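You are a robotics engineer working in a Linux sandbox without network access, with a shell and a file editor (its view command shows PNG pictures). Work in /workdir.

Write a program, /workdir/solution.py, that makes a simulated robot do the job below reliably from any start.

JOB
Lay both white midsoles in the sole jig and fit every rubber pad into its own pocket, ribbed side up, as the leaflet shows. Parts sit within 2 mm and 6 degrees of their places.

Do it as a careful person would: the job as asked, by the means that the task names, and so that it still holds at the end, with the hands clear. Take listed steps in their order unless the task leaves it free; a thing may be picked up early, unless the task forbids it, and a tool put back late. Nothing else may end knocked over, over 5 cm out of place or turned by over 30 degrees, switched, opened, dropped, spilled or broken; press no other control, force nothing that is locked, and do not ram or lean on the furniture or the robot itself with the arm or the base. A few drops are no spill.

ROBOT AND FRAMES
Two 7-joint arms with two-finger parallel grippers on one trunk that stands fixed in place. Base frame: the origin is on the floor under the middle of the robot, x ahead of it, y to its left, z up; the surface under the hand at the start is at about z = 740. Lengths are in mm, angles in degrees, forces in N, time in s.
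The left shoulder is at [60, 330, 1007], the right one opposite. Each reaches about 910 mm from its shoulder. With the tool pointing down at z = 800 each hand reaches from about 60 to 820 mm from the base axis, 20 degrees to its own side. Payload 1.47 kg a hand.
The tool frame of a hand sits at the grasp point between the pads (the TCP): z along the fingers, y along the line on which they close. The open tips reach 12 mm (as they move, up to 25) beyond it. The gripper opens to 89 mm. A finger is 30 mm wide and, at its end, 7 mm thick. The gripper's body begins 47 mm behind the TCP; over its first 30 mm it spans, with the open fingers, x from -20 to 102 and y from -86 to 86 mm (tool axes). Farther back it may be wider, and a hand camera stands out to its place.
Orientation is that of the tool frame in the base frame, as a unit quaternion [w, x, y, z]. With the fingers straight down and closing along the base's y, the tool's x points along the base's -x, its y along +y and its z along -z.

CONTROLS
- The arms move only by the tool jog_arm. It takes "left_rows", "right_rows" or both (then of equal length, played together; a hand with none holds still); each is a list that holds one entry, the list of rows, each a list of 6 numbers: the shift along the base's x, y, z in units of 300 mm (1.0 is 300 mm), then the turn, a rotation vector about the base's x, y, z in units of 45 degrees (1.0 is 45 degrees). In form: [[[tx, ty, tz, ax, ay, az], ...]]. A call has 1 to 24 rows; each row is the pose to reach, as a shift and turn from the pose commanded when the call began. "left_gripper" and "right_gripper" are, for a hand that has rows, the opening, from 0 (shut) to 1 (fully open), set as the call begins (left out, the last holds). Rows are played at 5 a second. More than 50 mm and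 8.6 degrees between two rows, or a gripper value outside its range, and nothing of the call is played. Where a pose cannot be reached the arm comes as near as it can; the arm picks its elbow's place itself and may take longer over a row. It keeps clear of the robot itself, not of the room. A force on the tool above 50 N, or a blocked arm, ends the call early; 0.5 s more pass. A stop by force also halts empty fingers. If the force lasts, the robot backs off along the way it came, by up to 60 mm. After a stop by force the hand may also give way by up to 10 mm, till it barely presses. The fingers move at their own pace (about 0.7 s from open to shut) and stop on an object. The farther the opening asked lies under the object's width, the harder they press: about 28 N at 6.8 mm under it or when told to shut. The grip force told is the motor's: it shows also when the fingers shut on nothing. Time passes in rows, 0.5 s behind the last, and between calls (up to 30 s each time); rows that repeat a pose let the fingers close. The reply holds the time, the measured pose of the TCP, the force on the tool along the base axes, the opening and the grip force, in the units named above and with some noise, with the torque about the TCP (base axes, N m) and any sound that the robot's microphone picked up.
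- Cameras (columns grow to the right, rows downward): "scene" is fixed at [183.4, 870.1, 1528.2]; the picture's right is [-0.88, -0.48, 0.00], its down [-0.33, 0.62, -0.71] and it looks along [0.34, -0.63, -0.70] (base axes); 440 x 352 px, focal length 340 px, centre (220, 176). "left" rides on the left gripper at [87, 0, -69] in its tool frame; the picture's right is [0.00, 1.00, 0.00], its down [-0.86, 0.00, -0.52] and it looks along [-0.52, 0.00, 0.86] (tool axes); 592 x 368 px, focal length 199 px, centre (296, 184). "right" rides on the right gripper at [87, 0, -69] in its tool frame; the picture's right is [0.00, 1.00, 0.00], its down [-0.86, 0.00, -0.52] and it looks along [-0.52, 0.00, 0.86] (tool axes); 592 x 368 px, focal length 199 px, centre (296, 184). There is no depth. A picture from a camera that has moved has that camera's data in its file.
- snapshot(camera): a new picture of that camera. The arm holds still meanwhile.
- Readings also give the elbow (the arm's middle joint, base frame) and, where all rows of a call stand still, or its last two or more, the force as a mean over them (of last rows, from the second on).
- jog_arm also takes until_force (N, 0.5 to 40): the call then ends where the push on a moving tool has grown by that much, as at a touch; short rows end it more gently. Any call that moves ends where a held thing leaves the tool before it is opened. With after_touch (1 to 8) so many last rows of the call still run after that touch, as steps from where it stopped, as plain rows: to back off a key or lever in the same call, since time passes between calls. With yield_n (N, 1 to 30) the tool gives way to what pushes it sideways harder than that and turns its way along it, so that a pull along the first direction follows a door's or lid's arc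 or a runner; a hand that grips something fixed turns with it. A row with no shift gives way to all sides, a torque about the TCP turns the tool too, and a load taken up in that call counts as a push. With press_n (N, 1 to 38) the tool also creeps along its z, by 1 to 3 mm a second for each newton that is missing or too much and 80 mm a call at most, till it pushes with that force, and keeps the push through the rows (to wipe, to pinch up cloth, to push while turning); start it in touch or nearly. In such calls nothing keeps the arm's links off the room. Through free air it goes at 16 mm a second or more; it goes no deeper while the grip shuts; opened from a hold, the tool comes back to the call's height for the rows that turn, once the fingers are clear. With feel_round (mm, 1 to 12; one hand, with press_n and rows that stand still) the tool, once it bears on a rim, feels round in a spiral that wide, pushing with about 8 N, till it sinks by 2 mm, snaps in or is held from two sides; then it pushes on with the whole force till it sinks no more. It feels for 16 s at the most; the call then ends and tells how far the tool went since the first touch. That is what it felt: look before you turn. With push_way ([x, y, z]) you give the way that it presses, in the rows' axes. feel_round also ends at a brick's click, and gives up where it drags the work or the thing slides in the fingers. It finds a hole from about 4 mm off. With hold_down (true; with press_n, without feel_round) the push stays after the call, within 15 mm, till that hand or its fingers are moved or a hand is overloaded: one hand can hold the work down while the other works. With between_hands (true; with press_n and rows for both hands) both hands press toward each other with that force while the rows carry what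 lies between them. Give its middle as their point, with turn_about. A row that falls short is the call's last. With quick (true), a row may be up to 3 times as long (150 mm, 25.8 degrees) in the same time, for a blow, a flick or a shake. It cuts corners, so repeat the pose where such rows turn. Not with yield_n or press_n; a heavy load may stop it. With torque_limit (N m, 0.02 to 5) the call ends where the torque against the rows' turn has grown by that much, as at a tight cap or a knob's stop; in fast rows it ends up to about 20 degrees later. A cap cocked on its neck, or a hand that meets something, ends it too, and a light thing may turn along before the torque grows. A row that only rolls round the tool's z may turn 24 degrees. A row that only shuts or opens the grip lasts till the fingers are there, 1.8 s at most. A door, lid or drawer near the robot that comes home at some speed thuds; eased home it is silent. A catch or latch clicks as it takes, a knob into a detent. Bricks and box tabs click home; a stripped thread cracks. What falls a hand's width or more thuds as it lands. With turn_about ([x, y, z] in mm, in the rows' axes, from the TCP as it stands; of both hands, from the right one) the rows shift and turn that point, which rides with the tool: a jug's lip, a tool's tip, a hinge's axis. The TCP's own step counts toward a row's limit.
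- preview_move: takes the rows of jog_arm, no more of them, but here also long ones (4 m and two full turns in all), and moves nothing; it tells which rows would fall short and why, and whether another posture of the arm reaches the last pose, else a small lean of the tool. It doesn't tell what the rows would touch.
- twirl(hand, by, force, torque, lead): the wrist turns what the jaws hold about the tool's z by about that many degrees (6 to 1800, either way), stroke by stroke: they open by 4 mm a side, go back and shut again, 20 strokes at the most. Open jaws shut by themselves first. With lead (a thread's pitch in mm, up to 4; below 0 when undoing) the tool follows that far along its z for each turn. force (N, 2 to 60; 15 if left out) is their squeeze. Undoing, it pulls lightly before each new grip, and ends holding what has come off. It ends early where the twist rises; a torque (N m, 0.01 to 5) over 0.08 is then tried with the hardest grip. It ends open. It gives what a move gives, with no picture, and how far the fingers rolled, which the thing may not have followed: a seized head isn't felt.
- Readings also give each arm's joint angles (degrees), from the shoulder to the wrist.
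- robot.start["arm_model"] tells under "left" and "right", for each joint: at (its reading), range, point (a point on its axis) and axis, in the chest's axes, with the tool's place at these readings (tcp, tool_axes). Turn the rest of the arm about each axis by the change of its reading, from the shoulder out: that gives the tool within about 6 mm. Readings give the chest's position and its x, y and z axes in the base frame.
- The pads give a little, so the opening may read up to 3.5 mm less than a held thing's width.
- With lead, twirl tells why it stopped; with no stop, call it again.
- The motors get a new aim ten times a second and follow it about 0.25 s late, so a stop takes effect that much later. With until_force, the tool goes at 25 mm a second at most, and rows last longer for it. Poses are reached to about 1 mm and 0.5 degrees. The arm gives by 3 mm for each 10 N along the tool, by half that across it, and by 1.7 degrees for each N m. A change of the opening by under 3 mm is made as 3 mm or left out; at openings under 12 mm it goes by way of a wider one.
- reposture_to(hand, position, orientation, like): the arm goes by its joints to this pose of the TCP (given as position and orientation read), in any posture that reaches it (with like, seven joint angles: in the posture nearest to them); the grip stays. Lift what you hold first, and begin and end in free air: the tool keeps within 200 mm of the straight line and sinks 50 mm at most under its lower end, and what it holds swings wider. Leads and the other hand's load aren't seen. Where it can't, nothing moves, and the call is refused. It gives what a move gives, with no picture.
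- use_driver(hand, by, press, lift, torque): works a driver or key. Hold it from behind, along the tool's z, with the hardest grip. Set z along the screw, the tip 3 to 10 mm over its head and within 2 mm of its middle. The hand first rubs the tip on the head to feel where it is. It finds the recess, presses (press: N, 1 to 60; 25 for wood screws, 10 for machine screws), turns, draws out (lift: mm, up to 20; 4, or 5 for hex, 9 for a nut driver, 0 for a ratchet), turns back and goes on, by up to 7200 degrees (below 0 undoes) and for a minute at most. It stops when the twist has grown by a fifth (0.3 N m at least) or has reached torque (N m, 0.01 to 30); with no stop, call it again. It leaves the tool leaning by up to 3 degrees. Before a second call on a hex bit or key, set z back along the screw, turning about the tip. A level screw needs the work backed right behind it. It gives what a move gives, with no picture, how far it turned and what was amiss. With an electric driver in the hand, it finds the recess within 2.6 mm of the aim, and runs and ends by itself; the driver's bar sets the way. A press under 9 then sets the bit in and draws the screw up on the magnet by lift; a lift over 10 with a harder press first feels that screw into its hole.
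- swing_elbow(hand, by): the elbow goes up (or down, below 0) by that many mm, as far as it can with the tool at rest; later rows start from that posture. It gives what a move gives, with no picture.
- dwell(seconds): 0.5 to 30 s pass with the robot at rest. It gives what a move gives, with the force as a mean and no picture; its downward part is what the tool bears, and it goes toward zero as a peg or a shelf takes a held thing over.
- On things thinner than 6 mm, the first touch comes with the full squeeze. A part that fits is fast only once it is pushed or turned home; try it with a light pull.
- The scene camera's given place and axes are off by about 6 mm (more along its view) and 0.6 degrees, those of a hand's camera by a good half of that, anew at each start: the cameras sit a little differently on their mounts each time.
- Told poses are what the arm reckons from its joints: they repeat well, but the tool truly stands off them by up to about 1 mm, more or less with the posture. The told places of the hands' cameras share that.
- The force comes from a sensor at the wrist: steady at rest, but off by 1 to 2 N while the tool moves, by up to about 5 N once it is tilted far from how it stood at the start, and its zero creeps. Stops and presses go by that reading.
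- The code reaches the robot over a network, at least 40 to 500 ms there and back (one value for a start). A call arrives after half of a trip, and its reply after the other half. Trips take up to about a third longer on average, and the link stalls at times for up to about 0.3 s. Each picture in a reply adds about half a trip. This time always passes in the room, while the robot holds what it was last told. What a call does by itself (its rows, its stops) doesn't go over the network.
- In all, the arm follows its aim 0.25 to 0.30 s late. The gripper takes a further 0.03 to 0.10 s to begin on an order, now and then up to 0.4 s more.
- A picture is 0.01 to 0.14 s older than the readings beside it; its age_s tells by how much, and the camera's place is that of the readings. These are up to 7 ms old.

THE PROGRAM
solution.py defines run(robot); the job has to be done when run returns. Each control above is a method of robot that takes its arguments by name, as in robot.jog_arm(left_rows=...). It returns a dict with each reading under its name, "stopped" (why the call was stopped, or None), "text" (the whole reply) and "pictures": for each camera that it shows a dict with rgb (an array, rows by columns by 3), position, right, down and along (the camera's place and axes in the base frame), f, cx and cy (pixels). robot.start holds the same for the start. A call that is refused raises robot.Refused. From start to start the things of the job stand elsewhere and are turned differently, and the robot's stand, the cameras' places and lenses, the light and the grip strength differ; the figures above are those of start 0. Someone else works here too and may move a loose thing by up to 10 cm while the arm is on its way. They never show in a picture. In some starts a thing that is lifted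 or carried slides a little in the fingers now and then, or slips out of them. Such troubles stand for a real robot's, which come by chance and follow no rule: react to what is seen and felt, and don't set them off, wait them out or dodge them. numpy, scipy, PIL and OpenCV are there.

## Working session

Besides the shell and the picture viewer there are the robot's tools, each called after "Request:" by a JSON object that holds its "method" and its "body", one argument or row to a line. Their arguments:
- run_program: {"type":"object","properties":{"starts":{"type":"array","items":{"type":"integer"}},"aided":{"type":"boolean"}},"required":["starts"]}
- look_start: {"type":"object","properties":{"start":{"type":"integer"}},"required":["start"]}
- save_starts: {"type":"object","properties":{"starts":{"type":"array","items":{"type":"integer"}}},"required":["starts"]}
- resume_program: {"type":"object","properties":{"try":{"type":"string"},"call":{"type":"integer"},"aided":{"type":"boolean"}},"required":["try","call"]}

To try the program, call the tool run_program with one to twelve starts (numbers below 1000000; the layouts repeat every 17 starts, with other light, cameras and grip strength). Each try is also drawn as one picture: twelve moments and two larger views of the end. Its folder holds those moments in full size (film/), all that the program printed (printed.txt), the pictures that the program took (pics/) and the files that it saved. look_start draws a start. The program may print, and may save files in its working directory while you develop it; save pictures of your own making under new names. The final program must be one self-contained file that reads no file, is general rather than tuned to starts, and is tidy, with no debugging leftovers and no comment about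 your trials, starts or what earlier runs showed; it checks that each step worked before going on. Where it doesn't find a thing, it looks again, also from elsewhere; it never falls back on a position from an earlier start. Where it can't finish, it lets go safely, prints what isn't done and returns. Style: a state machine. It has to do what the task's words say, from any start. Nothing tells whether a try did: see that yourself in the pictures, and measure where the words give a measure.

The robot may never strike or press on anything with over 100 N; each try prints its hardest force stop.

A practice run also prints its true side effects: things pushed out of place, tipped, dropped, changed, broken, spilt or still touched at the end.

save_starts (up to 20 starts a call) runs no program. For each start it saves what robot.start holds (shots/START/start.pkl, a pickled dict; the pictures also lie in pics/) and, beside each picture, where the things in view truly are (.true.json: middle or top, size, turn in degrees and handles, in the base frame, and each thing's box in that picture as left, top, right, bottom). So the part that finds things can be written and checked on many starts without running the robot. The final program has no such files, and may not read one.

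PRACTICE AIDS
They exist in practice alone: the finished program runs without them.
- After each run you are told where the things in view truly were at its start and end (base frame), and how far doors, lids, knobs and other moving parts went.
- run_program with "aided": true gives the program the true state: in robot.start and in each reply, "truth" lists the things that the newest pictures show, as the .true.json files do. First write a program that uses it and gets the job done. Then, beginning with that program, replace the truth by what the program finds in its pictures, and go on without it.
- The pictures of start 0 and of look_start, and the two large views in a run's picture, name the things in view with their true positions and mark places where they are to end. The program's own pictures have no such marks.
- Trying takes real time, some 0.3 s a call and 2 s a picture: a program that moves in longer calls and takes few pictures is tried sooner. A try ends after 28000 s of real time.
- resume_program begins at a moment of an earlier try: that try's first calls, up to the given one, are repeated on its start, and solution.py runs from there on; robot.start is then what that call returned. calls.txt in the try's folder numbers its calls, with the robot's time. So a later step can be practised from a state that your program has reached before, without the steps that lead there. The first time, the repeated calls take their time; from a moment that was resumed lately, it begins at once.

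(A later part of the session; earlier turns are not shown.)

```bash
cd /workdir && cat src/g_job.py
```

```text
# ---------------------------------------------------------------- the job

SURVEY_SPOTS, SURVEY_HEIGHT = ((375, 100), (635, 100), (665, 420), (395, 420)), 295.0
PARKING_SPOT, PARKING_HEIGHT = (480.0, 470.0), 210.0
WOUND_UP = 80.0
NUDGES, PUSHES = ((0, 0), (1.3, 0), (-1.3, 0), (0, 1.2), (0, -1.2)), (5, 11)
PADS = ORDER[1:]
LIMITS = {'surveys': 20, 'calibrations': 6, 'inspections': 5, 'setbacks': 60, 'goes at one kind of part': 30}


class Setback(Exception):
    """A step has not worked, but the job can go on."""


class GiveUp(Exception):
    """The job cannot be finished."""


class Job:
    """The state machine: each state is a method that returns the next one.

    At first:                      start > survey > calibrate > take_stock > choose
    Each part:                     choose > locate (> gauge_bed) > approach > grip > carry > aim > insert > check
    One that lies badly for that:  ... grip > carry > lay_down > choose
    One that has fallen:           choose > search > locate, check, topple, or rescue > carry > lay_down
    After a setback:               recover > choose, or carry > lay_down with what the hand still holds
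    When all parts are in:         choose > inspect > finish
    """

    def __init__(self, robot):
        self.robot, self.room = robot, Room()
        self.arms = [Arm(robot, name) for name in ('left', 'right')]
        self.arm, self.parked, self.uncalibrated = self.arms[0], set(), list(self.arms)
        self.survey_views, self.decoys, self.fallen, self.tries = [], [], [], Counter()
        self.thing = self.plan = self.load = None
        self.grip_width, self.balks, self.survey_due = 0.0, 0, True

    def run(self):
        state = self.start
        while state != self.finish:
            try:
                state = state()
            except (Setback, self.robot.Refused) as trouble:
                print(f'{state.__name__}: {trouble}')
                state = self.recover
            except (ArithmeticError, LookupError, ValueError, cv2.error) as trouble:
                print(f'{state.__name__}: what was measured makes no sense ({trouble})')
                state, self.survey_due = self.recover, True
            except GiveUp as trouble:
                print(f'Giving up: {trouble}')
                state = self.finish
        self.finish()

    def count(self, what, of=None):
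        self.tries[what, of] += 1
        if self.tries[what, of] > LIMITS[what]:
            raise GiveUp(f'too many {what}')
        return self.tries[what, of]

    # ------------------------------------------------------------ moving and looking

    @property
    def carried(self):
        return self.load.points if self.load else NO_LOAD

    def move(self, *goals, opening=None):
        why = self.arm.move(*goals, opening=opening)
        if why:
            raise Setback(f'the {self.arm.name} hand stopped on its way ({why})')

    def rise(self):
        self.move(self.room.lifted(self.arm.aim, self.arm.opening, self.carried))

    def raise_elbow(self):
        """Swings the elbow back up, well above the table since the tool may sway."""
        arm = self.arm
        low, high = (self.room.lifted(arm.aim, arm.opening, self.carried, extra) for extra in (0, 60))
        self.move(low, high.moved(*-15 * heading(arm.outward(high.xyz))))
        arm.raise_elbow()

    def travel(self, goal, opening=None):
        """Takes the hand to a pose. The fingers move on the way or, if they have no room for that, at its end."""
        arm = self.arm
        self.parked.discard(arm)
        if arm.swivel > 70 and arm.winding < WOUND_UP:
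            self.raise_elbow()
        way = self.room.route(arm, goal, arm.opening if opening is None else opening, self.carried)
        if way is not None:
            self.move(*way, opening=opening)
        elif opening is not None:
            self.travel(goal)
            arm.set_opening(opening)
        else:
            raise Setback(f'no way for the {arm.name} hand')

    def park(self):
        arm = self.arm
        if arm not in self.parked:
            spot = np.r_[np.multiply(PARKING_SPOT, (1, arm.side)), self.room.table + PARKING_HEIGHT]
            turn = np.clip(arm.side * (arm.aim.yaw - arm.outward(arm.aim.xyz)), 40, 320)
            self.travel(upright(spot, arm.outward(spot) + arm.side * turn))
            if arm.winding > WOUND_UP / 3:
                arm.reposture()
            self.parked.add(arm)

    def use(self, arm):
        """Makes this the working arm; the other one gets out of its way."""
        for self.arm in sorted(self.arms, key=lambda other: other is arm):
            if self.arm is not arm or arm.winding > WOUND_UP:
                self.park()

    def best_sight(self, target, height, ahead, arms=None, about_yaw=0.0, leeway=180):
        """The arm that gets the best view of the target, and its pose for that."""
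        options = []
        for arm in arms or self.arms:
            yaws = arm.outward(target) + arm.side * np.arange(30, 331, 30)
            pose, cost = self.room.sight(arm, target, height, ahead, yaws[np.abs(wrap(yaws - about_yaw)) <= leeway])
            options.append((cost + (0 if arm is self.arm else 25), arm, pose))
        return min(options, key=lambda option: option[0])[1:]

    def look_from(self, arm, pose):
        if pose is None:
            raise Setback('no hand can get a view')
        self.use(arm)
        self.travel(pose, FULL_OPENING)
        return arm.look()

    def look_at(self, *args, **options):
        return self.look_from(*self.best_sight(*args, **options))

    def feel_height(self, xy, z, force):
        """The height of a surface that should be near z, felt with the shut fingers."""
        arm = self.arm
        poses = (Pose(np.r_[xy, z], arm.aim.yaw, lean * heading(arm.outward(xy))) for lean in range(0, 31, 3))
        poses = (pose.moved(*(pose.xyz - pose.world((0, 0, tip_length(0))))[:2], pose.overhang(0)) for pose in poses)
        pose = next((pose for pose in map(arm.unwound, poses) if workable(self.room, arm, pose, 0)), None)
        if pose is None:
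            raise Setback('a surface to be felt is out of reach')
        self.travel(pose.moved(z=13), 0)
        arm.touch(pose.moved(z=-9), force)
        height = arm.pose.xyz[2] - arm.pose.overhang(0)
        self.rise()
        return height

    def fit_beds(self, view):
        """The jig's place, by the lines around its empty beds."""
        lines = [shape_of('jig').lines[side] for side in self.room.open_sides('sole')]
        return fit_edges([view], lines, self.room.jig, (3, 3, 0, 2, 0, 0), (6, 3, 1.5))

    def sole_edges(self, side):
        sole = shape_of('sole', side)
        return [sole.rim, *(lip for kind, lip in sole.lips.items() if (kind, side) not in self.room.fitted)]

    def refit_sole(self, view, side):
        """Measures a midsole in the jig anew; tells whether it is still where it was."""
        view = copy(view)
        self.room.hide_fitted(view, PADS)
        fit = fit_edges([view], self.sole_edges(side), self.room.soles[side], (2, 2, 0, 1, 0, 0), (3.5, 2, 1.5))
        if fit.quality > 0.6:
            self.room.soles[side] = fit.place
        return fit.quality > 0.6

    def fit_held(self, place):
        """Looks how the part sits in the fingers. The jaws square up a pad, which leaves one way for it to be off."""
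        thing, view = self.thing, self.arm.look()
        if thing.kind == 'sole':
            spread = (1.5, 1.5, 1.5, 2, 1, 1) if self.load else (1.5, 1.5, 0, 2, 0, 0)
        else:
            spread = (1.5, 0.1, 0, 0.1, 0, 0)
        return view, fit_edges([view], thing.shape.edges, place, spread, (2.5, 1.5, 1), self.arm.pose.yaw)

    def look_again(self, why):
        """What is known of the table does not hold any more."""
        self.survey_due = True
        return Setback(why)

    # ------------------------------------------------------------ getting to know the table

    def start(self):
        for self.arm in self.arms:
            self.move(self.arm.aim.at_z(max(self.arm.aim.xyz[2], self.room.table + SURVEY_HEIGHT)))
        return self.survey

    def survey(self):
        """Pictures of the whole table from above, each time from somewhat other spots; finds leaflet and jig."""
        room, again = self.room, self.count('surveys') - 1
        aside = 25 * heading(135 * again)
        self.survey_views = []
        for arm in self.arms:
            self.use(arm)
            for spot in SURVEY_SPOTS:
                xyz = np.r_[(spot + aside) * (1, arm.side), room.table + SURVEY_HEIGHT]
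                self.travel(upright(xyz, arm.outward(xyz) + arm.side * 25), FULL_OPENING)
                self.survey_views.append((arm, arm.look()))
        self.place_leaflet()
        self.place_jig()
        self.survey_due = False
        return self.calibrate

    def place_leaflet(self):
        place, score = find_leaflet([view for _, view in self.survey_views if view.eye[0] > 480], self.room.table)
        if score > 0.4:
            self.room.leaflet = place

    def place_jig(self):
        """Finds the jig by the lines on it or, once those are covered, by a midsole that lies in it."""
        room, side = self.room, next(iter(self.room.soles), None)
        for _, view in sorted(self.survey_views, key=lambda pair: abs(pair[1].eye[1])):
            if side is None:
                shape = shape_of('jig')
                fit = find_part(view, shape, sheet_before(view, room.table + JIG_HEIGHT, 2.5), range(0, 360, 4))
            else:
                shape = shape_of('sole', side)
                sheet = Sheet(room.soles[side], 280, room.table + JIG_HEIGHT + SOLE_HEIGHT, 2.5)
                fit = find_part(view, shape, sheet, room.jig[3] + np.arange(-44, 45, 4), self.sole_edges(side))
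            if fit.quality > 0.7 and fit.count > 150:
                place = flat_place(shifted(fit.place, -shape.seat, 0), room.table, fit.place[3])
                if side is None or max(apart(place, room.jig)) > 3:
                    room.jig = place
                    room.soles = {side: room.seat('sole', side) for side in room.soles}
                room.middle = room.jig if room.middle is None else room.middle
                return
        raise self.look_again('the jig is not to be seen')

    def calibrate(self):
        """Finds how one hand's camera sits on its mount, with the empty jig as the gauge."""
        if not self.uncalibrated:
            return self.take_stock
        self.count('calibrations')
        room, arm = self.room, self.uncalibrated[-1]
        self.use(arm)
        views, middle = [], room.jig[:3] + (0, 0, JIG_HEIGHT)
        for turn in (40, 130, 230, 320):
            pose, _ = room.sight(arm, middle, 190, 60, [arm.outward(middle) + arm.side * turn])
            if pose is not None:
                self.travel(pose, FULL_OPENING)
                views.append(arm.look())
        sheet = Sheet(middle, 220, middle[2], 2.5)
        fits = [find_part(view, shape_of('jig'), sheet, room.jig[3] + np.array([-4, 0, 4])) for view in views]
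        if len(fits) < 3 or any(fit.quality < 0.7 or apart(fit.place, room.jig)[0] > 35 for fit in fits):
            raise self.look_again('the jig is not where it was seen')
        places = [fit.place for fit in fits]
        _, room.jig, gap = calibrate_mount(views, places, room.table)
        if gap > 0.45:
            raise self.look_again('the pictures of the jig do not agree')
        table = self.feel_height(shifted(room.jig, (0, -17), 0)[:2], room.table + JIG_HEIGHT + 4, 2) - JIG_HEIGHT
        if abs(table - room.table) > 3.5:
            raise self.look_again('the jig is not felt where it was seen')
        room.table = table if len(self.uncalibrated) == 2 else (table + room.table) / 2
        arm.mount, room.jig, _ = calibrate_mount(views, places, table)
        room.jig[2] = room.table
        self.uncalibrated.pop()
        return self.calibrate

    def take_stock(self):
        """Finds the loose midsoles and pads in the survey's pictures."""
        room, views = self.room, [view for _, view in self.survey_views]
        for arm, view in self.survey_views:
            view.eye, view.axes = view.camera(arm.mount)
        self.place_leaflet()
        for view in views:
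            room.hide_fitted(view, PADS)
            if room.leaflet is not None:
                view.hide(room.leaflet_solid(), 3)
        room.loose = [sole for side in room.open_sides('sole') for sole in self.loose_sole(views, side)]
        room.loose += self.loose_pads(views)
        return self.choose

    def loose_sole(self, views, side):
        """The midsole for this side, as a list of one or none. One that has fallen may be a poor fit."""
        room, found = self.room, []
        for view in sorted(views, key=lambda view: abs(view.eye[1])):
            sheet = sheet_before(view, room.table + SOLE_HEIGHT, 2.5)
            fit = find_part(view, shape_of('sole', side), sheet, range(0, 360, 5))
            sole = Thing('sole', flat_place(fit.place, room.table, fit.place[3]), side, fit.quality * (fit.count > 250))
            sole.astray = any(other.kind == 'sole' for other in self.fallen)
            if sole.score > 0.78:
                return [sole]
            found += [sole] if sole.astray else []
        return sorted(found, key=lambda sole: -sole.score)[:1]

    def loose_pads(self, views):
        """Of each kind, as many of the likeliest patches as pads are still missing."""
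        room, chosen = self.room, []
        taken = [shape_of('jig').footprint(room.jig), *(sole.shape.footprint(sole.place) for sole in room.loose)]
        pads = gather_pads([blob for view in views for blob in
                            pad_blobs(view, sheet_before(view, room.table + 6, 2.0), taken)], room.table)
        real = [pad for pad in pads if pad.score > 1]
        for pad in pads:
            xy, away = pad.place[None, :2], apart(pad.place, room.middle)[0]
            pad.score *= np.clip(np.exp((440 - away) / 45), 0.05, 1) * (xy[0, 0] > 205 and away < 620)
            pad.score *= 0.3 ** sum(gap_outside(outline, xy)[0] < 12 for outline in taken)
            pad.score *= 0.3 ** sum(pad.is_like(other) for other in self.decoys)
            gaps = [apart(pad.place, other.place)[0] for other in self.fallen if other.kind == pad.kind]
            pad.astray = bool(gaps) and not any(pad.is_like(other) for other in room.lookalikes)
            pad.score *= 4 if pad.astray and min(gaps) < 110 else 1
        for kind in PADS:
            best = sorted((pad for pad in pads if pad.kind == kind and pad.score > 0.03), key=lambda pad: -pad.score)
            chosen += best[:len(room.open_sides(kind))]
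        if not self.fallen:
            room.lookalikes = [pad for pad in real if pad not in chosen]
        return chosen

    # ------------------------------------------------------------ one part

    def choose(self):
        """Takes the next part in the leaflet's order."""
< truncated lines 310-370 >
...             if fit.quality > 0.8 and fit.count > 120:
                    other.side, other.place = side, fit.place
        return True

    def gauge_bed(self):
        """Measures a midsole's bed with the hand that will bring it, since the midsole will hide it."""
        hold, seat, room = self.plan.hold, self.plan.goal, self.room
        view = self.look_at(seat[:3], 165, 55, [hold.arm], hold.pose(seat).yaw, 62)
        room.hide_fitted(view, ORDER)
        fit = self.fit_beds(view)
        if fit.quality < 0.7:
            raise self.look_again('the jig is no longer where it was')
        room.jig = fit.place
        return self.approach

    def approach(self):
        """Brings the open fingers over the part and makes sure that it is still there."""
        thing, hold = self.thing, self.plan.hold
        thing.failed_lines.append(hold.grip.line)
        self.use(hold.arm)
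        self.travel(self.room.lifted(hold.pose(thing.place).moved(z=20), hold.opening), hold.opening)
        view = self.arm.look()
        self.room.hide_fitted(view, PADS)
        fit = fit_edges([view], thing.shape.edges, thing.place, (2, 2, 0, 2, 0, 0), (3.5, 2, 1.2))
        shift, turn = apart(fit.place, thing.place)
        if fit.quality < 0.55 or shift > 4 or turn > 6:
            raise Setback(f'the {thing.kind} is no longer where it was')
        thing.place = fit.place
        return self.grip

    def grip(self):
        """Feels for the table beside the part, shuts the fingers at the right height and sees how the part sits."""
        thing, hold, arm = self.thing, self.plan.hold, self.arm
        pose = hold.pose(thing.place)
        down = pose.at_z(thing.place[2] + pose.overhang(arm.opening))
        self.move(self.room.lifted(pose, arm.opening), down.moved(z=thing.shape.height + 4))
        arm.touch(down.moved(z=-3), 2)
        ground = arm.pose.xyz[2] - arm.pose.overhang(arm.opening)
        if ground > thing.place[2] + thing.shape.height - 3.5:
            raise Setback(f'the fingers have no room beside the {thing.kind}')
        foot = ground if abs(ground - thing.place[2]) < 2.5 else thing.place[2]
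        place = flat_place(thing.place, foot, thing.place[3])
        pose = hold.pose(place)
        self.move(pose.at_z(max(pose.xyz[2], ground + pose.overhang(hold.grip.width) + 0.5)))
        self.shut()
        across = heading(arm.pose.yaw + 90)
        place[:2] += across * (across @ (arm.pose.xyz - pose.xyz)[:2])
        if self.plan.side is not None:
            place[3] += arm.pose.yaw - pose.yaw
            _, fit = self.fit_held(place)
            if fit.quality < 0.5:
                self.let_go()
                raise Setback(f'the {thing.kind} does not show between the fingers')
            place = fit.place
        self.load = Load(thing.shape, place, arm.pose)
        return self.carry

    def shut(self):
        """Shuts the fingers on the part, and lets go again if what they hold is not as wide as it should be."""
        width = self.plan.hold.grip.width
        self.arm.set_opening(0)
        self.grip_width, self.balks = self.arm.opening, 0
        if abs(self.grip_width + 1.5 - width) > (0.4 * width if self.plan.side is None else 2.5):
            self.let_go()
            raise Setback(f'the {self.thing.kind} is not between the fingers as it should be')

    def let_go(self):
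        self.arm.set_opening(max(self.arm.opening + 7, self.plan.hold.opening if self.load is None else 0))
        self.load = None
        self.rise()

    def check_grip(self):
        if abs(self.arm.opening - self.grip_width) > (2 if self.plan.side is not None else 0.5 * self.grip_width):
            raise Setback(f'the grip on the {self.thing.kind} has changed')

    def putting_pose(self, place):
        pose, _ = putting_pose(self.room, self.arm, self.load, place, self.arm.opening)
        if pose is None:
            raise Setback(f'the place for the {self.thing.kind} is out of reach')
        return pose

    def carry(self):
        self.rise()
        self.check_grip()
        self.thing.failed_lines.clear()
        goal = self.plan.goal if self.plan.side is None else self.room.seat(self.thing.kind, self.plan.side)
        self.travel(self.room.lifted(self.putting_pose(goal), self.arm.opening, self.carried))
        self.check_grip()
        return self.lay_down if self.plan.side is None else self.aim

    def lay_down(self):
        """Puts the part on the table. If it meets something too early at several spots, it hangs low in the fingers."""
        thing, arm, goal = self.thing, self.arm, self.plan.goal
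        pose = self.putting_pose(goal)
        arm.touch(pose.moved(z=-6), 3)
        self.check_grip()
        early = arm.pose.xyz[2] - pose.xyz[2]
        if early > 6.5 + 12 * self.balks:
            self.balks += 1
            self.room.blocked_spots.append(goal[:2])
            raise Setback('something lies in the way')
        thing.astray |= early > 3
        thing.place = self.load.place(arm.pose)
        if not thing.astray:
            thing.place = flat_place(thing.place, self.room.table, thing.place[3])
        self.let_go()
        return self.choose

    def aim(self):
        """Sees the part in the fingers and its seat below it in one picture."""
        thing, room, place = self.thing, self.room, self.load.place(self.arm.pose)
        view, fit = self.fit_held(place)
        shift, turn = apart(fit.place, place)
        if thing.kind == 'sole' and fit.quality > 0.7 and max(shift, turn, tilt_of(fit.place - place)) < 2.5:
            self.load = Load(thing.shape, fit.place, self.arm.pose)
        elif thing.kind == 'sole' or fit.quality < 0.4 or shift > 0.8:
            raise Setback(f'the {thing.kind} has slid in the fingers')
        view.hide(thing.shape.solid(fit.place))
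        if room.soles:
            unmoved = self.refit_sole(view, -self.plan.side if thing.kind == 'sole' else self.plan.side)
        else:
            fit = self.fit_beds(view)
            unmoved = fit.quality > 0.6 and apart(fit.place, room.jig)[0] < 3
        if not unmoved:
            raise self.look_again('the jig is no longer where it was')
        return self.insert

    def insert(self):
        """Lowers the part until it meets something. If that is too high up, pushes harder, then tries to the side."""
        thing, arm = self.thing, self.arm
        seat = self.room.seat(thing.kind, self.plan.side)
        pose = self.putting_pose(seat)
        corner = seat[2] - pose.world(self.carried)[:, 2].min()
        entry = corner + (PIN_HEIGHT if thing.kind == 'sole' else POCKET_DEPTH)
        under_fingers = {'sole': 0.0, 'flex': PAD_HEIGHT}.get(thing.kind, POCKET_DEPTH)
        home = max(corner, seat[2] + under_fingers - pose.xyz[2] + pose.overhang(arm.opening + 1.5))
        for nudge in NUDGES:
            at = pose.moved(*turned(nudge, pose.yaw))
            self.move(arm.aim.at_z(max(arm.aim.xyz[2], at.xyz[2] + entry + 3)), at.moved(z=entry + 3))
            for force in PUSHES[:1 if thing.kind == 'sole' else 2]:
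                arm.touch(at.moved(z=home - 7), force)
                self.check_grip()
                short = arm.pose.xyz[2] - pose.xyz[2] - home
                if short < -4:
                    raise self.look_again('nothing was felt where the seat should be')
                if short < min(2.2, (entry - home) / 2):
                    return self.check
        raise Setback(f'the {thing.kind} does not go into its seat')

    def check(self):
        """Sees whether the part lies in its seat. A pad that the fingers did not take all the way is pressed home."""
        kind, side, room = self.thing.kind, self.plan.side, self.room
        if kind == 'sole':
            room.soles[side] = room.seat('sole', side)
        room.fitted.add((kind, side))
        room.loose.remove(self.thing)
        if self.load:
            self.let_go()
        home = self.press(kind, side) if kind == 'flex' or (self.thing.astray and kind != 'sole') else True
        self.move(self.arm.aim.moved(z=15), opening=70)
        if not (home and self.shows_seated(self.arm.look(), kind, side)):
            self.confirm(kind, side, home)
        print(f'{kind} {side:+d} is in')
        return self.choose

    def press(self, kind, side):
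        """Presses on a pad; tells whether its top lies as high as it should."""
        point = shifted(self.room.seat(kind, side), shape_of(kind, side).grips[0].point, PAD_HEIGHT)
        return abs(self.feel_height(point[:2], point[2], 8) - point[2]) < 1.8

    def look_over(self, side):
        return self.look_at(self.room.soles[side][:3] + (0, 0, SOLE_HEIGHT), 150, 55)

    def shows_seated(self, view, kind, side):
        room = self.room
        if not self.refit_sole(view, side):
            return False
        seat, place = room.seat(kind, side), room.soles[side]
        if kind != 'sole':
            view = copy(view)
            room.hide_fitted(view, PADS, but=(kind, side))
            rim = shape_of(kind, side).rim._replace(foot=POCKET_DEPTH)
            place, quality, *_ = fit_edges([view], [rim], seat, (2, 2, 0, 3, 0, 0), (2.5, 1.5, 1))
            if quality < 0.55 or not pocket_filled(view, kind, side, room.soles[side]):
                return False
        shift, turn = apart(place, seat)
        return shift < (3 if kind == 'sole' else 1.6) and turn < 4

    def confirm(self, kind, side, home=True):
        """Settles a doubt about a part by a look from above and by pressing. One that is not in its seat is astray."""
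        room, view = self.room, self.look_over(side)
        if home and self.shows_seated(view, kind, side):
            return
        if kind != 'sole':
            if not self.refit_sole(view, side):
                raise self.look_again('the jig is no longer where it was')
            if pocket_filled(view, kind, side, room.soles[side]) and self.press(kind, side):
                return
        self.thing, self.plan = Thing(kind, room.seat(kind, side), side), None
        room.loose.append(self.thing)
        room.fitted.remove((kind, side))
        if kind == 'sole':
            del room.soles[side]
        self.lose()
        raise Setback(f'the {kind} does not lie in its seat')

    # ------------------------------------------------------------ trouble, and the end

    def lose(self):
        self.thing.astray, self.load = True, None
        self.fallen.append(self.thing)

    def recover(self):
        """Gets the hand up, and whatever it holds back onto the table."""
        self.count('setbacks')
        arm, thing = self.arm, self.thing
        if self.load:
            arm.set_opening(0)
            place = self.load.place(arm.pose)
            if arm.opening < 4:
                thing.place = flat_place(place, self.room.table, place[3])
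                self.lose()
        self.rise()
        if not self.load:
            return self.choose
        self.grip_width = arm.opening
        for tilt in (self.plan.goal[4:], place[4:]):
            goal = shifting_goal(self.room, thing, self.plan.hold, self.load, np.r_[place[:4], tilt])
            if goal is not None:
                self.plan = Plan(self.plan.hold, goal, None)
                return self.carry
        raise GiveUp(f'no free place for the {thing.kind}')

    def search(self):
        """Looks from three sides for a part that is astray, and tells how it lies."""
        thing, room = self.thing, self.room
        finder = (SoleFinder if thing.kind == 'sole' else PadFinder)(room, thing)
        first = None
        for turn in (0, 120, 240):
            about = {} if first is None else {'about_yaw': first + turn, 'leeway': 40}
            arm, pose = self.best_sight(finder.near, finder.height, 85, **about)
            if pose is not None or first is None:
                finder.add(self.look_from(arm, pose))
                first = pose.yaw if first is None else first
        if not finder.find():
            self.decoys.append(thing)
            raise self.look_again(f'the {thing.kind} that fell is not to be seen')
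        if not thing.astray:
            return self.locate
        self.fallen.append(thing)
        if self.plan and self.plan.side in room.open_sides(thing.kind) and tilt_of(thing.place) < 25:
            off_seat = thing.shape.middle(thing.place) - thing.shape.middle(room.seat(thing.kind, self.plan.side))
            if np.linalg.norm(off_seat) < 4.5 and finder.right_side_up():
                return self.check
        self.plan = Rescue(room, self.arms, thing).plan()
        if self.plan is None:
            raise self.look_again(f'no way to take the {thing.kind} as it lies')
        return self.topple if isinstance(self.plan, Push) else self.rescue

    def topple(self):
        """Tips over a pad that stands on edge, away from its ribs."""
        thing, (arm, begin, end) = self.thing, self.plan
        self.plan = None
        self.use(arm)
        self.travel(begin, 0)
        thing.place = flat_place(end.xyz, self.room.table, thing.place[3])
        arm.move(end, stride=5)
        self.rise()
        return self.choose

    def rescue(self):
        """Takes up a part that is astray."""
        thing, hold = self.thing, self.plan.hold
        thing.failed_lines.append(hold.grip.line)
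        thing.tried_pitches.append(hold.pitch)
        self.use(hold.arm)
        arm, pose = hold.arm, hold.pose(thing.place)
        self.travel(self.room.lifted(pose, hold.opening), hold.opening)
        if arm.touch(pose, 2):
            self.move(arm.aim.moved(z=0.8 + pose.overhang(hold.grip.width) - pose.overhang(arm.opening)))
        self.shut()
        self.load = Load(thing.shape, thing.place, arm.pose)
        return self.carry

    def inspect(self):
        """Looks over both soles from above."""
        self.count('inspections')
        for side in SIDES:
            view = self.look_over(side)
            if not self.refit_sole(view, side):
                raise self.look_again('the jig is no longer where it was')
            for kind in PADS:
                if not self.shows_seated(view, kind, side):
                    self.confirm(kind, side)
        return self.finish

    def finish(self):
        """Lets go of anything held, takes the hands back to where they began and tells what is left undone."""
        for self.arm in sorted(self.arms, key=lambda arm: arm is not self.arm):
            try:
                if self.load:
                    self.arm.touch(self.arm.aim.at_z(self.room.table), 3)
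                    self.let_go()
                self.park()
                self.travel(self.arm.home, FULL_OPENING)
            except (Setback, self.robot.Refused) as trouble:
                print(f'finish: {trouble}')
        undone = [f'{kind} {side:+d}' for kind in ORDER for side in self.room.open_sides(kind)]
        print('Not done: ' + ', '.join(undone) if undone else 'All parts are in their places.')


def run(robot):
    Job(robot).run()
```

```bash
cd /workdir && sed -n 305,375p src/g_job.py
```

```text
    # ------------------------------------------------------------ one part

    def choose(self):
        """Takes the next part in the leaflet's order."""
        if self.survey_due:
            return self.survey
        kind = next((kind for kind in ORDER if self.room.open_sides(kind)), None)
        if kind is None:
            return self.inspect
        things = [thing for thing in self.room.loose if thing.kind == kind]
        if not things:
            return self.survey
        self.count('goes at one kind of part', kind)
        last = self.thing.place if self.thing else self.room.jig
        self.thing = min(things, key=lambda thing: apart(thing.place, last)[0])
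        return self.search if self.thing.astray else self.locate

    def locate(self):
        """Looks at the part from near by and plans its move."""
        thing, before = self.thing, self.thing.place
        if not (self.locate_sole() if thing.kind == 'sole' else self.locate_pad()):
            self.decoys.append(thing)
            raise self.look_again(f'no {thing.kind} where one was expected')
        if apart(thing.place, before)[0] > 12:
            thing.failed_lines.clear()
        self.plan = plan_move(self.room, self.arms, thing)
        if self.plan is None:
            raise self.look_again(f'no way to take the {thing.kind}')
        return self.gauge_bed if thing.kind == 'sole' and self.plan.side else self.approach

    def locate_sole(self):
        thing, top = self.thing, self.thing.place[:3] + (0, 0, SOLE_HEIGHT)
        fit = find_part(self.look_at(top, 170, 65), thing.shape, Sheet(top, 220, top[2], 2.0), range(0, 360, 5))
        if fit.quality > 0.78:
            thing.place = flat_place(fit.place, self.room.table, fit.place[3])
        return fit.quality > 0.78

    def locate_pad(self):
        """Tells which of the pair it is and which way it points, from more than one side if that is a close call."""
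        thing, room = self.thing, self.room
        misfits, fits, yaw, leeway = Counter(), {}, 0.0, 180
        for _ in range(3):
            view = self.look_at(thing.place[:3] + (0, 0, PAD_HEIGHT), 120, 20, about_yaw=yaw, leeway=leeway)
            room.hide_fitted(view, PADS)
            readings, ribs = identify_pad(view, thing.kind, thing.place)
            if ribs < RIBS_SHOW or readings[0][1].quality < 0.6:
                break
            yaw, leeway = self.arm.aim.yaw + 135, 62
            for side, fit in readings:
                key = next((key for key in fits if key[0] == side and abs(wrap(key[1] - fit.place[3])) < 90),
                           (side, fit.place[3]))
                misfits[key] += fit.misfit
                fits[key] = min(fit, fits.get(key, fit), key=lambda one: one.misfit)
            first, second = sorted(misfits.values())[:2]
            if second - first > 0.09:
                break
        sides = room.open_sides(thing.kind) if thing.kind not in ALIKE else SIDES
        key = min((key for key in fits if key[0] in sides), key=misfits.get, default=None)
        if key is None or fits[key].quality < 0.65:
            return False
        thing.side, thing.place = key[0], fits[key].place
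        for other in room.loose:
            if other.side is None and not other.astray and apart(other.place, thing.place)[0] < 95:
                (side, fit), *_ = identify_pad(view, other.kind, other.place)[0]
                if fit.quality > 0.8 and fit.count > 120:
                    other.side, other.place = side, fit.place
        return True

    def gauge_bed(self):
        """Measures a midsole's bed with the hand that will bring it, since the midsole will hide it."""
```

```bash
cd /workdir && cat src/f_plan.py; cat t58.py
```

```text
# ---------------------------------------------------------------- planning a move

SEAT_DEPTHS = {'sole': 12.0, 'flex': 3.3}  # how far down the fingers reach; a pad's pocket leaves them 4.5
PAD_SEAT_DEPTH, FIRM_DEPTH = 4.5, 8.0
SHIFT_COST = 3.0
PITCHES = (0, -8, 8, -16, 16, -24, 24)
QUARTER_TURNS = {33: -57, -57: 33}  # the pitch of the hand before and after it stands a pad on edge

Plan = namedtuple('Plan', 'hold goal side')  # side is None where the part is only shifted on the table
Push = namedtuple('Push', 'arm begin end')


class Hold(namedtuple('Hold', 'arm shape grip flip pitch depth')):
    """A way to take a part: flip turns the hand round, pitch leans it about the line on which the fingers close."""

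    @property
    def opening(self):
        return min(self.grip.width + 12, FULL_OPENING)

    def pose(self, place):
        yaw = place[3] + self.grip.line - 90 + self.flip
        pose = Pose(np.zeros(3), yaw, self.pitch * heading(yaw))
        face = pose.world(FINGER_FACE + (0, 0, tip_length(self.grip.width)))
        lowest = face[:, 2].min()
        middle = face[face[:, 2] < lowest + self.depth, :2].mean(0)
        xy = place[:2] + turned(self.grip.point, place[3]) - middle
        return self.arm.unwound(pose.moved(*xy, self.shape.solid(place)[:, 2].max() - self.depth - lowest))


class Load:
    """A part as it sits between the fingers."""

    def __init__(self, shape, place, pose):
        self.shape = shape
        self.origin, self.axes = (place[:3] - pose.xyz) @ pose.axes, pose.axes.T @ attitude(place)
        self.points = (shape.solid(place) - pose.xyz) @ pose.axes

    def place(self, pose):
        return place_from(pose.world(self.origin), pose.axes @ self.axes)

    def pose(self, place, tilt):
        axes = rotation((tilt[1], -tilt[0], 0)) @ attitude(place) @ self.axes.T
        return pose_from(place[:3] - axes @ self.origin, axes, 0.0)


def workable(room, arm, pose, opening, load=NO_LOAD, spare=0.0):
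    """Whether the hand can take this pose, and come straight down to it."""
    return all(min(arm.slack(at)) >= spare and room.clear(at, opening, load)
               for at in (pose, room.lifted(pose, opening, load)))


def putting_pose(room, arm, load, place, opening, spare=0.0):
    """The pose that brings the load to a place, and by how much the load has to tilt for the arm to reach."""
    for tilt in (0, 1.5, 3, 4.5, 6, 8, 10):
        pose = arm.unwound(load.pose(place, tilt * heading(arm.outward(place))))
        if workable(room, arm, pose, opening, load.points, spare):
            return pose, tilt
    return None, np.inf


def picking_cost(room, thing, hold):
    pose = hold.pose(thing.place)
    if not workable(room, hold.arm, pose, hold.opening, spare=3):
        return np.inf
    return 2.0 * thing.failures(hold.grip) + 0.8 * max(0.0, 3 - room.finger_gap(pose, hold.opening, thing))


def seatings(room, arms, thing):
    """The holds with which a part can go into a seat, the easiest first: (cost, plan)."""
    shape, found = thing.shape, []
    sides = room.open_sides(thing.kind) if thing.kind in ALIKE else [thing.side]
    for side, arm, flip, pitch in product(sides, arms, (0, 180), PITCHES):
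        hold = Hold(arm, shape, shape.grips[0], flip, pitch, SEAT_DEPTHS.get(thing.kind, PAD_SEAT_DEPTH))
        seat = room.seat(thing.kind, side)
        pose, tilt = putting_pose(room, arm, Load(shape, seat, hold.pose(seat)), seat, hold.opening, spare=3)
        if pose is not None:
            winding = abs(arm.side * (pose.yaw - arm.outward(seat)) - 180)
            cost = (0.3 * abs(pitch) + tilt) * (2 if thing.kind == 'flex' else 1)
            found.append((cost + 0.004 * apart(thing.place, seat)[0] + 0.003 * winding, Plan(hold, seat, side)))
    return sorted(found, key=lambda option: option[0])


def shifting_goal(room, thing, hold, load, place, then=None):
    """A free place near `place`, and tilted like it, where a load can be laid to be taken up with another hold."""
    arm, shape = hold.arm, thing.shape
    sheet, bare = room.bare_table(thing)
    spots = sheet.points()[::10, ::10, :2][bare[::10, ::10] > min(shape.radius, 36) + 24]
    for spot in spots[np.argsort(np.linalg.norm(spots - place[:2], axis=1))]:
        for turn in sorted(range(-175, 176, 25), key=abs):
            goal = np.r_[spot, 0, place[3] + arm.outward(spot) - arm.outward(place) + turn, place[4:]]
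            if sheet.values(bare, shape.solid(goal)).min() < 21:
                continue
            pose = load.pose(goal, (0, 0))
            goal[2] = room.table - min(shape.solid(goal)[:, 2].min(), pose.xyz[2] - pose.overhang(hold.grip.width))
            if (workable(room, arm, arm.unwound(pose.moved(z=goal[2])), hold.opening, spare=15)
                    and (then is None or workable(room, then.arm, then.pose(goal), then.opening, spare=15))):
                return goal
    return None


def plan_shift(room, thing, holds, then=None):
    """A move to a free place with the cheapest of the holds (cost, hold) that allows one."""
    for cost, hold in sorted(holds, key=lambda option: option[0])[:6]:
        load = Load(thing.shape, thing.place, hold.pose(thing.place))
        goal = shifting_goal(room, thing, hold, load, thing.place, then) if cost < np.inf else None
        if goal is not None:
            return Plan(hold, goal, None)
    return None


def plan_move(room, arms, thing):
    """Takes a part straight to its seat if it lies well for that, or else to a place where it does."""
    options = seatings(room, arms, thing)
    if not options:
        return None
    cost, direct = min(((cost + picking_cost(room, thing, plan.hold), plan) for cost, plan in options),
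                       key=lambda option: option[0])
    if cost <= options[0][0] + SHIFT_COST:
        return direct
    shape, shifts = thing.shape, []
    depth = SEAT_DEPTHS['sole'] if thing.kind == 'sole' else FIRM_DEPTH
    for pitch in range(0, 56, 5):
        for arm, grip, flip, sign in product(arms, shape.grips, (0, 180), (-1, 1)[:1 + (pitch > 0)]):
            hold = Hold(arm, shape, grip, flip, sign * pitch, depth)
            extra = 0.1 * pitch + (0 if grip is shape.grips[0] else 1 + 0.02 * grip.width + 0.15 * grip.skew)
            shifts.append((extra + picking_cost(room, thing, hold), hold))
        if min(option[0] for option in shifts) < 0.1 * pitch:
            break
    return plan_shift(room, thing, shifts, options[0][1].hold) or (direct if cost < np.inf else None)


class Rescue:
    """Plans how a part that is astray gets back onto the table, and right side up.

    A pad that lies upside down is stood on edge, and one that stands on edge is tipped over.
    """

    def __init__(self, room, arms, thing):
        self.room, self.arms, self.thing, self.place = room, arms, thing, thing.place
        shape, rim = thing.shape, along_outline(thing.shape.outline, 1.2)[0]
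        levels = np.linspace(0, shape.height - RIB_HEIGHT, 5)
        self.walls = to_world(self.place, np.vstack([at_height(rim, z) for z in levels]))
        self.middle = shape.middle(self.place)
        self.sheet = Sheet(self.middle, 110, room.table, 0.5)
        self.relief = cv2.dilate(room.relief(self.sheet, thing), np.ones((7, 7)))

    def plan(self):
        push = self.toppling() if self.thing.kind != 'sole' and 60 < tilt_of(self.place) < 120 else None
        if push:
            return push
        then, limit = None, np.inf
        for cost, hold, load, after in self.quarter_turns() if tilt_of(self.place) > 175 else []:
            if cost < limit and (then is None or self.allows(hold)):
                goal = shifting_goal(self.room, self.thing, hold, load, after)
                if goal is not None and self.allows(hold):
                    return Plan(hold, goal, None)
                if goal is not None:
                    then, limit = hold, cost + SHIFT_COST
        holds = []
        for pitch in (*PITCHES, -32, 32, -42, -52):
            if min((cost for cost, _ in holds), default=np.inf) > 1 + 0.15 * abs(pitch):
                holds += [(cost + 0.15 * abs(pitch), hold) for cost, hold in self.holds(range(0, 180, 6), pitch)
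                          if self.allows(hold)]
        return plan_shift(self.room, self.thing, holds, then)

    def allows(self, hold):
        return workable(self.room, hold.arm, hold.pose(self.place), hold.opening, spare=3)

    def holds(self, lines, pitch):
        """The holds that close along these lines, each as deep as the things around allow: (cost, hold)."""
        for line, offset in product(lines, (0, -6, 6, -12, 12)):
            across, along = turned(self.walls[:, :2] - self.middle[:2], -line).T
            across = across[np.abs(along - offset) < 18]
            if np.ptp(across) > FULL_OPENING - 8:
                continue
            point = self.middle[:2] + turned([(across.min() + across.max()) / 2, offset], line)
            grip = Grip(turned(point - self.place[:2], -self.place[3]), line - self.place[3], np.ptp(across), 0.0)
            for flip in (0, 180):
                hold = Hold(self.arms[0], self.thing.shape, grip, flip, pitch, min(np.ptp(self.walls[:, 2]) + 2, 22))
                fingers = np.vstack([finger_points(grip.width), finger_points(hold.opening)])
                for _ in range(2):
                    points = hold.pose(self.place).world(fingers)
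                    lack = max(0.0, (self.sheet.values(self.relief, points) + 0.8 - points[:, 2]).max())
                    hold = hold._replace(depth=max(hold.depth - lack, 0.5))
                cost = self.flaw(hold) + 2.0 * self.thing.failures(grip)
                if cost < 25:
                    for arm in self.arms:
                        yield cost + 0.002 * np.linalg.norm(point - arm.shoulder[:2]), hold._replace(arm=arm)

    def flaw(self, hold):
        """How poor a hold is: shallow, on slanting walls, on spots that do not face each other, or off centre."""
        pose, width = hold.pose(self.place), hold.grip.width
        x, y, z = ((self.walls - pose.xyz) @ pose.axes - (0, 0, tip_length(width))).T
        between, near = (np.abs(x) < 13) & (z < -1.5), (np.abs(x) < 21) & (z < 4)
        if between.sum() < 10:
            return np.inf
        spots = [np.column_stack([x, z])[between & (way > way[between].max() - 0.8)] for way in (y, -y)]
        skew = bearing((np.ptp(y[between]), cdist(*spots).min()))
        bite = min(-spot[:, 1].min() for spot in spots)
        off_centre = abs(np.vstack(spots)[:, 0].mean() - x.mean())
        return 0.2 * skew + np.ptp(y[near]) - np.ptp(y[between]) + max(0.0, 7 - bite) + 0.05 * off_centre

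    def toppling(self):
        """A push with the shut fingers high up on the ribbed face, if there is room for it."""
        room, ribs = self.room, bearing(attitude(self.place)[:, 2])
        sheet, bare = room.bare_table(self.thing)
        if sheet.values(bare, self.middle[None])[0] < 38:
            return None
        z = room.table + tip_length(0) + max(PAD_HEIGHT + 2.5, 0.7 * np.ptp(self.walls[:, 2]))
        for arm, turn in product(sorted(self.arms, key=lambda arm: abs(arm.shoulder[1] - self.middle[1])), (90, -90)):
            begin = arm.unwound(upright(np.r_[self.middle[:2] + 25 * heading(ribs), z], ribs + turn))
            end = begin.moved(*-33 * heading(ribs))
            if all(workable(room, arm, pose, 0, spare=3) for pose in (begin, end)):
                return Push(arm, begin, end)
        return None

    def quarter_turns(self):
        """Ways to stand a pad on edge, the best first: (cost, hold, load, place after)."""
        shape, found = self.thing.shape, []
        line = bearing(attitude(self.place)[:, :2] @ heading(shape.grips[0].line + 90))
        for pitch, then in QUARTER_TURNS.items():
            for cost, hold in self.holds([line], pitch):
                pose = hold.pose(self.place)
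                load, rolled = Load(shape, self.place, pose), pose._replace(lean=then * heading(pose.yaw))
                after, walls = load.place(rolled), rolled.world((self.walls - pose.xyz) @ pose.axes)
                base = walls[walls[:, 2] < walls[:, 2].min() + 1, :2] @ heading(line)
                fall = max(0.0, walls[:, 2].min() - rolled.xyz[2] + rolled.overhang(hold.grip.width))
                cost += 0.4 * fall + 0.3 * max(0.0, 18 - np.ptp(base)) + 4 * self.thing.tried_pitches.count(pitch)
                found.append((cost, hold, load, after))
        return sorted(found, key=lambda option: option[0])
from t54 import *
rng=np.random.default_rng(int(sys.argv[1])); res=[]
for n in range(30):
    s=int(rng.integers(17)); room,arms=mk(s,rng); k=PADS[n%6]; th=Thing(k,flat_place((0,0),740,rng.uniform(0,360)),1); room.loose=[th]
    J=room.jig; side=rng.choice([0,180,270]); d=heading(J[3]+side); half=115 if side!=270 else 125
    if rng.random()<0.6:
        h=hull_of(th.shape.outline); ln=np.linalg.norm(np.roll(h,-1,0)-h,axis=1); i=rng.choice(len(h),p=ln**2/(ln**2).sum())
        th.place[3]=J[3]+side+180-bearing(side_normals(h)[i])+rng.normal()*3
    ext=-(turned(th.shape.outline,th.place[3])@d).min()
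    th.place[:2]=J[:2]+d*(half+ext+rng.uniform(0,3))+heading(J[3]+side+90)*rng.uniform(-110,110)
    if room.leaflet_gap(th.solid)<10: continue
    t0=time.time(); p=plan_move(room,arms,th); g=None
    if p: g=min(room.finger_gap(p.hold.pose(th.place),o,th) for o in (p.hold.opening,p.hold.grip.width))
    o=f'{s} {k} {th.place[:2]} gap {g and round(g,1)}'
    if g is None or g<1:
        R=Rescue(room,arms,th); q=R.plan()
        o+=' rescue '+(str(q) if q is None else f'w {q.hold.grip.width:.0f} pitch {q.hold.pitch} depth {q.hold.depth:.1f} flaw {R.flaw(q.hold):.1f}')
        print(o,round(time.time()-t0),flush=True)
    res.append(g)
print(len(res))
```

```bash
cd /workdir && cat src/d_room.py; cat drops.py; cat build.py
```

```text
# ---------------------------------------------------------------- the room and ways through it

CRUISE = 46.0  # above the table: clears the jig with soles and pads in it
WORK_AREA_X, WORK_AREA = 520.0, (295.0, 410.0)  # the middle and half the size of where parts may be laid down
NO_LOAD = np.zeros((0, 3))


class Thing:
    """A loose part. Until a pad has been seen from near, only its kind and rough position are known.

    One that has fallen is astray: it may lie tilted, upside down or on top of something.
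    """

    def __init__(self, kind, place, side=None, score=1.0):
        self.kind, self.place, self.side, self.score = kind, place, side, score
        self.astray, self.failed_lines, self.tried_pitches = False, [], []

    @property
    def shape(self):
        return shape_of(self.kind, self.side or 1)

    @property
    def solid(self):
        if self.side is None:
            ring = self.shape.radius * np.array([heading(-angle) for angle in range(0, 360, 30)])
            return self.place[:3] + np.vstack([at_height(ring, 0), at_height(ring, self.shape.height)])
        return self.shape.solid(self.place)

    def is_like(self, other):
        return self.kind == other.kind and apart(self.place, other.place)[0] < 25

    def failures(self, grip):
        """How often a grip much like this one has failed."""
        return sum(abs(wrap(2 * (grip.line - line))) < 20 for line in self.failed_lines)

    def read_as_overturned(self):
        """A part has the same outline as its mirror image turned upside down."""
        self.place = self.shape.place_around(self.shape.middle(self.place), attitude(self.place) * (-1, 1, -1))
        self.side = self.side if self.kind in ALIKE else -self.side


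class Room:
    """What is known of the table and the things on it."""

    def __init__(self):
        self.table, self.jig, self.middle, self.leaflet = 740.0, None, None, None
        self.loose, self.lookalikes, self.soles, self.fitted, self.blocked_spots = [], [], {}, set(), []

    def open_sides(self, kind):
        return [side for side in SIDES if (kind, side) not in self.fitted]

    def seat(self, kind, side):
        """The place where a part belongs."""
        if kind == 'sole':
            return shifted(self.jig, shape_of(kind, side).seat, JIG_HEIGHT)
        return shifted(self.soles[side], shape_of(kind, side).seat, SOLE_HEIGHT - POCKET_DEPTH)

    def hide_fitted(self, view, kinds, but=None):
        for kind, side in self.fitted - {but}:
            if kind in kinds:
                view.hide(shape_of(kind, side).solid(self.seat(kind, side), 0 if kind == 'sole' else POCKET_DEPTH), 1)

    def obstacles(self, but):
        """Outlines and heights of all that lies on the table."""
        jig, solids = shape_of('jig'), [thing.solid for thing in self.loose if thing is not but]
        found = [(solid[:, :2], solid[:, 2].max()) for solid in solids]
        found += [(self.jig[:2] + turned(grown(bed, 7), self.jig[3]), self.table + 35) for bed in jig.beds.values()]
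        return [*found, (jig.footprint(self.jig), self.table + JIG_HEIGHT)]

    def relief(self, sheet, but):
        """The height of what is known to lie on each cell of a sheet."""
        jig = shape_of('jig')
        tops = [(self.jig, jig.outline, JIG_HEIGHT), *((self.jig, pin, JIG_HEIGHT + PIN_HEIGHT) for pin in jig.pins)]
        for side, place in self.soles.items():
            sole = shape_of('sole', side)
            tops.append((place, sole.outline, SOLE_HEIGHT))
            tops += [(place, pocket, SOLE_HEIGHT - POCKET_DEPTH + PAD_HEIGHT * ((kind, side) in self.fitted))
                     for kind, pocket in sole.pockets.items()]
        tops = [to_world(place, at_height(outline, z)) for place, outline, z in tops]
        tops += [np.split(thing.solid, 2)[1] for thing in self.loose if thing is not but]
        heights = np.full((sheet.size,) * 2, self.table)
        for top in tops:
            fill(heights, sheet.cells(top[:, :2]), top[:, 2].max())
        return heights

    def finger_gap(self, pose, opening, but):
        """How much room the fingers have beside them."""
        points = pose.world(finger_points(opening))
        return min(gap_outside(outline, points[points[:, 2] < top + 2]).min(initial=99.0)
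                   for outline, top in self.obstacles(but))

    def bare_table(self, but):
        """A sheet over the work area, and for each of its cells how far the bare table reaches around it."""
        middle = np.array([WORK_AREA_X, self.middle[1]])
        sheet = Sheet(middle, max(WORK_AREA) + 10, self.table, 2.0)
        outlines = [outline for outline, _ in self.obstacles(but)] + [xy + box(30, 30) for xy in self.blocked_spots]
        if self.leaflet is not None:
            outlines.append(self.leaflet_solid()[:, :2])
        bare = np.zeros((sheet.size,) * 2, np.uint8)
        fill(bare, sheet.cells(middle + box(*WORK_AREA)), 1)
        for outline in outlines:
            fill(bare, sheet.cells(hull_of(outline)), 0)
        return sheet, cv2.distanceTransform(bare, cv2.DIST_L2, 5) * sheet.cell

    def leaflet_solid(self):
        ridge = LEAFLET_HEIGHT / np.tan(np.radians(LEAFLET_LEAN))
        ends = (-LEAFLET_WIDTH / 2, LEAFLET_WIDTH / 2)
        return to_world(self.leaflet, np.vstack([block(ends, (0, LEAFLET_DEPTH), (0,)),
                                                 block(ends, (ridge,), (LEAFLET_HEIGHT,))]))

    def leaflet_gap(self, points):
        if self.leaflet is None:
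            return np.inf
        x, y, z = ((points - self.leaflet[:3]) @ attitude(self.leaflet)).T
        c, s = heading(LEAFLET_LEAN)
        return np.max([z * c - y * s, np.abs(x) - LEAFLET_WIDTH / 2, z - LEAFLET_HEIGHT, y - LEAFLET_DEPTH], 0).min()

    def clear(self, pose, opening, load=NO_LOAD, margin=10.0):
        """Whether the hand and its load keep off the leaflet, and the hand's body above all that lies on the table."""
        bulk = pose.world(HAND_BULK)
        rest = pose.world(np.vstack([*finger_solids(opening), load]))
        over_jig = self.jig is None or np.linalg.norm(bulk[:, :2] - self.jig[:2], axis=1) < 200
        return ((bulk[:, 2] > self.table + np.where(over_jig, 42, 28 if self.open_sides('sole') else 17)).all()
                and self.leaflet_gap(np.vstack([bulk, rest])) > margin)

    def lifted(self, pose, opening, load=NO_LOAD, extra=0.0):
        lowest = min(pose.xyz[2] - pose.overhang(opening), pose.world(load)[:, 2].min(initial=np.inf))
        cruise = max([self.table + CRUISE, *(thing.solid[:, 2].max() + 10 for thing in self.loose if thing.astray)])
        return pose.moved(z=max(0.0, cruise + extra - lowest))

    def route(self, arm, goal, opening, load=NO_LOAD):
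        """A way up, across and down to the goal, drawn back toward the robot where the leaflet is in the way."""
        first, last = (self.lifted(pose, opening, load) for pose in (arm.aim, goal))
        ways = []
        for back in (0, 50, 100, 170, 250):
            limit = max(max(first.xyz[0], last.xyz[0]) - back, min(first.xyz[0], last.xyz[0]) - back / 2, 400)
            corners = [first, *(pose.moved(x=min(0, limit - pose.xyz[0])) for pose in (first, last)), last]
            across = [self.lifted(pose, opening, load) for a, b in zip(corners, corners[1:])
                      if a.gap_to(b) > 0.01 for pose in a.steps_to(b, 35, 7.5)]
            if all(self.clear(pose, opening, load, 6) for pose in across):
                ways.append([first, *across, goal])
                if all(min(arm.slack(pose)) > -8 for pose in across):
                    return ways[-1]
        return ways[0] if ways else None

    def sight(self, arm, target, height, ahead, yaws=None):
        """The pose from which the hand's camera has the target best in view, and what speaks against it."""
        out = heading(arm.outward(target))
        if yaws is None:
            yaws = arm.outward(target) + arm.side * np.arange(30, 331, 30)
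        best = None, np.inf
        for lean, back, yaw in product((0, 16, 32, 44), (0, 30, 60, 100, 150), yaws):
            cost = back + 1.2 * lean + 0.06 * abs(yaw - arm.aim.yaw)
            if cost >= best[1]:
                continue
            pose = Pose(np.zeros(3), yaw, lean * out)
            eye = target + np.r_[-ahead * heading(yaw) - back * out, height]
            pose = self.lifted(pose.moved(*(eye - pose.world(arm.eye))), FULL_OPENING / 2)
            right, down, along = arm.lens @ ((target - pose.world(arm.eye)) @ pose.axes)
            in_view = (abs(right) < 0.9 * along and -0.72 * along < down < 0.15 * along
                       and self.leaflet_gap(np.linspace(pose.world(arm.eye), target, 12)) > 4)
            if in_view and arm.reaches(pose) and self.clear(pose, FULL_OPENING, margin=14):
                best = pose, cost
        return best



# ---- development only: lets go of a carried part on the way
_RNG = np.random.default_rng(int(time.time())); _DROPS = Counter()
def _drop(s, j, k):
    key = j.arm.name + '_rows'
    if j.state != 'carry' or not j.load or key not in k: return None
    rows = k[key][0]; pts = j.arm.aim.xyz + 300 * np.array(rows)[:, :3]
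    near = [i for i, p in enumerate(pts) if np.abs(turned(p[:2] - j.room.jig[:2], -j.room.jig[3])).max() < 150 and i > 0]
    if _RNG.random() < 0.55: near = list(range(1, len(rows) - 1))
    if len(rows) < 4 or not near or _DROPS[j.thing.kind] >= (1 if j.thing.kind == 'sole' else 2) or _RNG.random() > 0.6: return None
    _DROPS[j.thing.kind] += 1
    i = int(_RNG.choice(near))
    s.r.jog_arm(**{key: [rows[:i]]}); s.n += 2
    base = np.array(rows[i - 1])
    more = [(np.array(r) - base).tolist() for r in rows[i:i + 3]]
    more = [[*r[:3], 0, 0, 0] for r in more]
    r = s.r.jog_arm(**{key: [more], j.arm.name + '_gripper': min(1.0, (j.arm.opening + 14) / 88.9)})
    s.last = r; r = dict(r); r['stopped'] = 'INJECTED'
    return r
_HOOK.append(_drop)
import sys,glob
parts=sorted(glob.glob('/workdir/src/[a-h]_*.py'))
core=''.join(open(p).read() for p in parts)
open('/workdir/core.py','w').write(core)
if len(sys.argv)>1:
    extra=''.join(open(p).read() for p in sys.argv[1:] if p!='final')
    open('/workdir/solution.py','w').write(core+extra)
```

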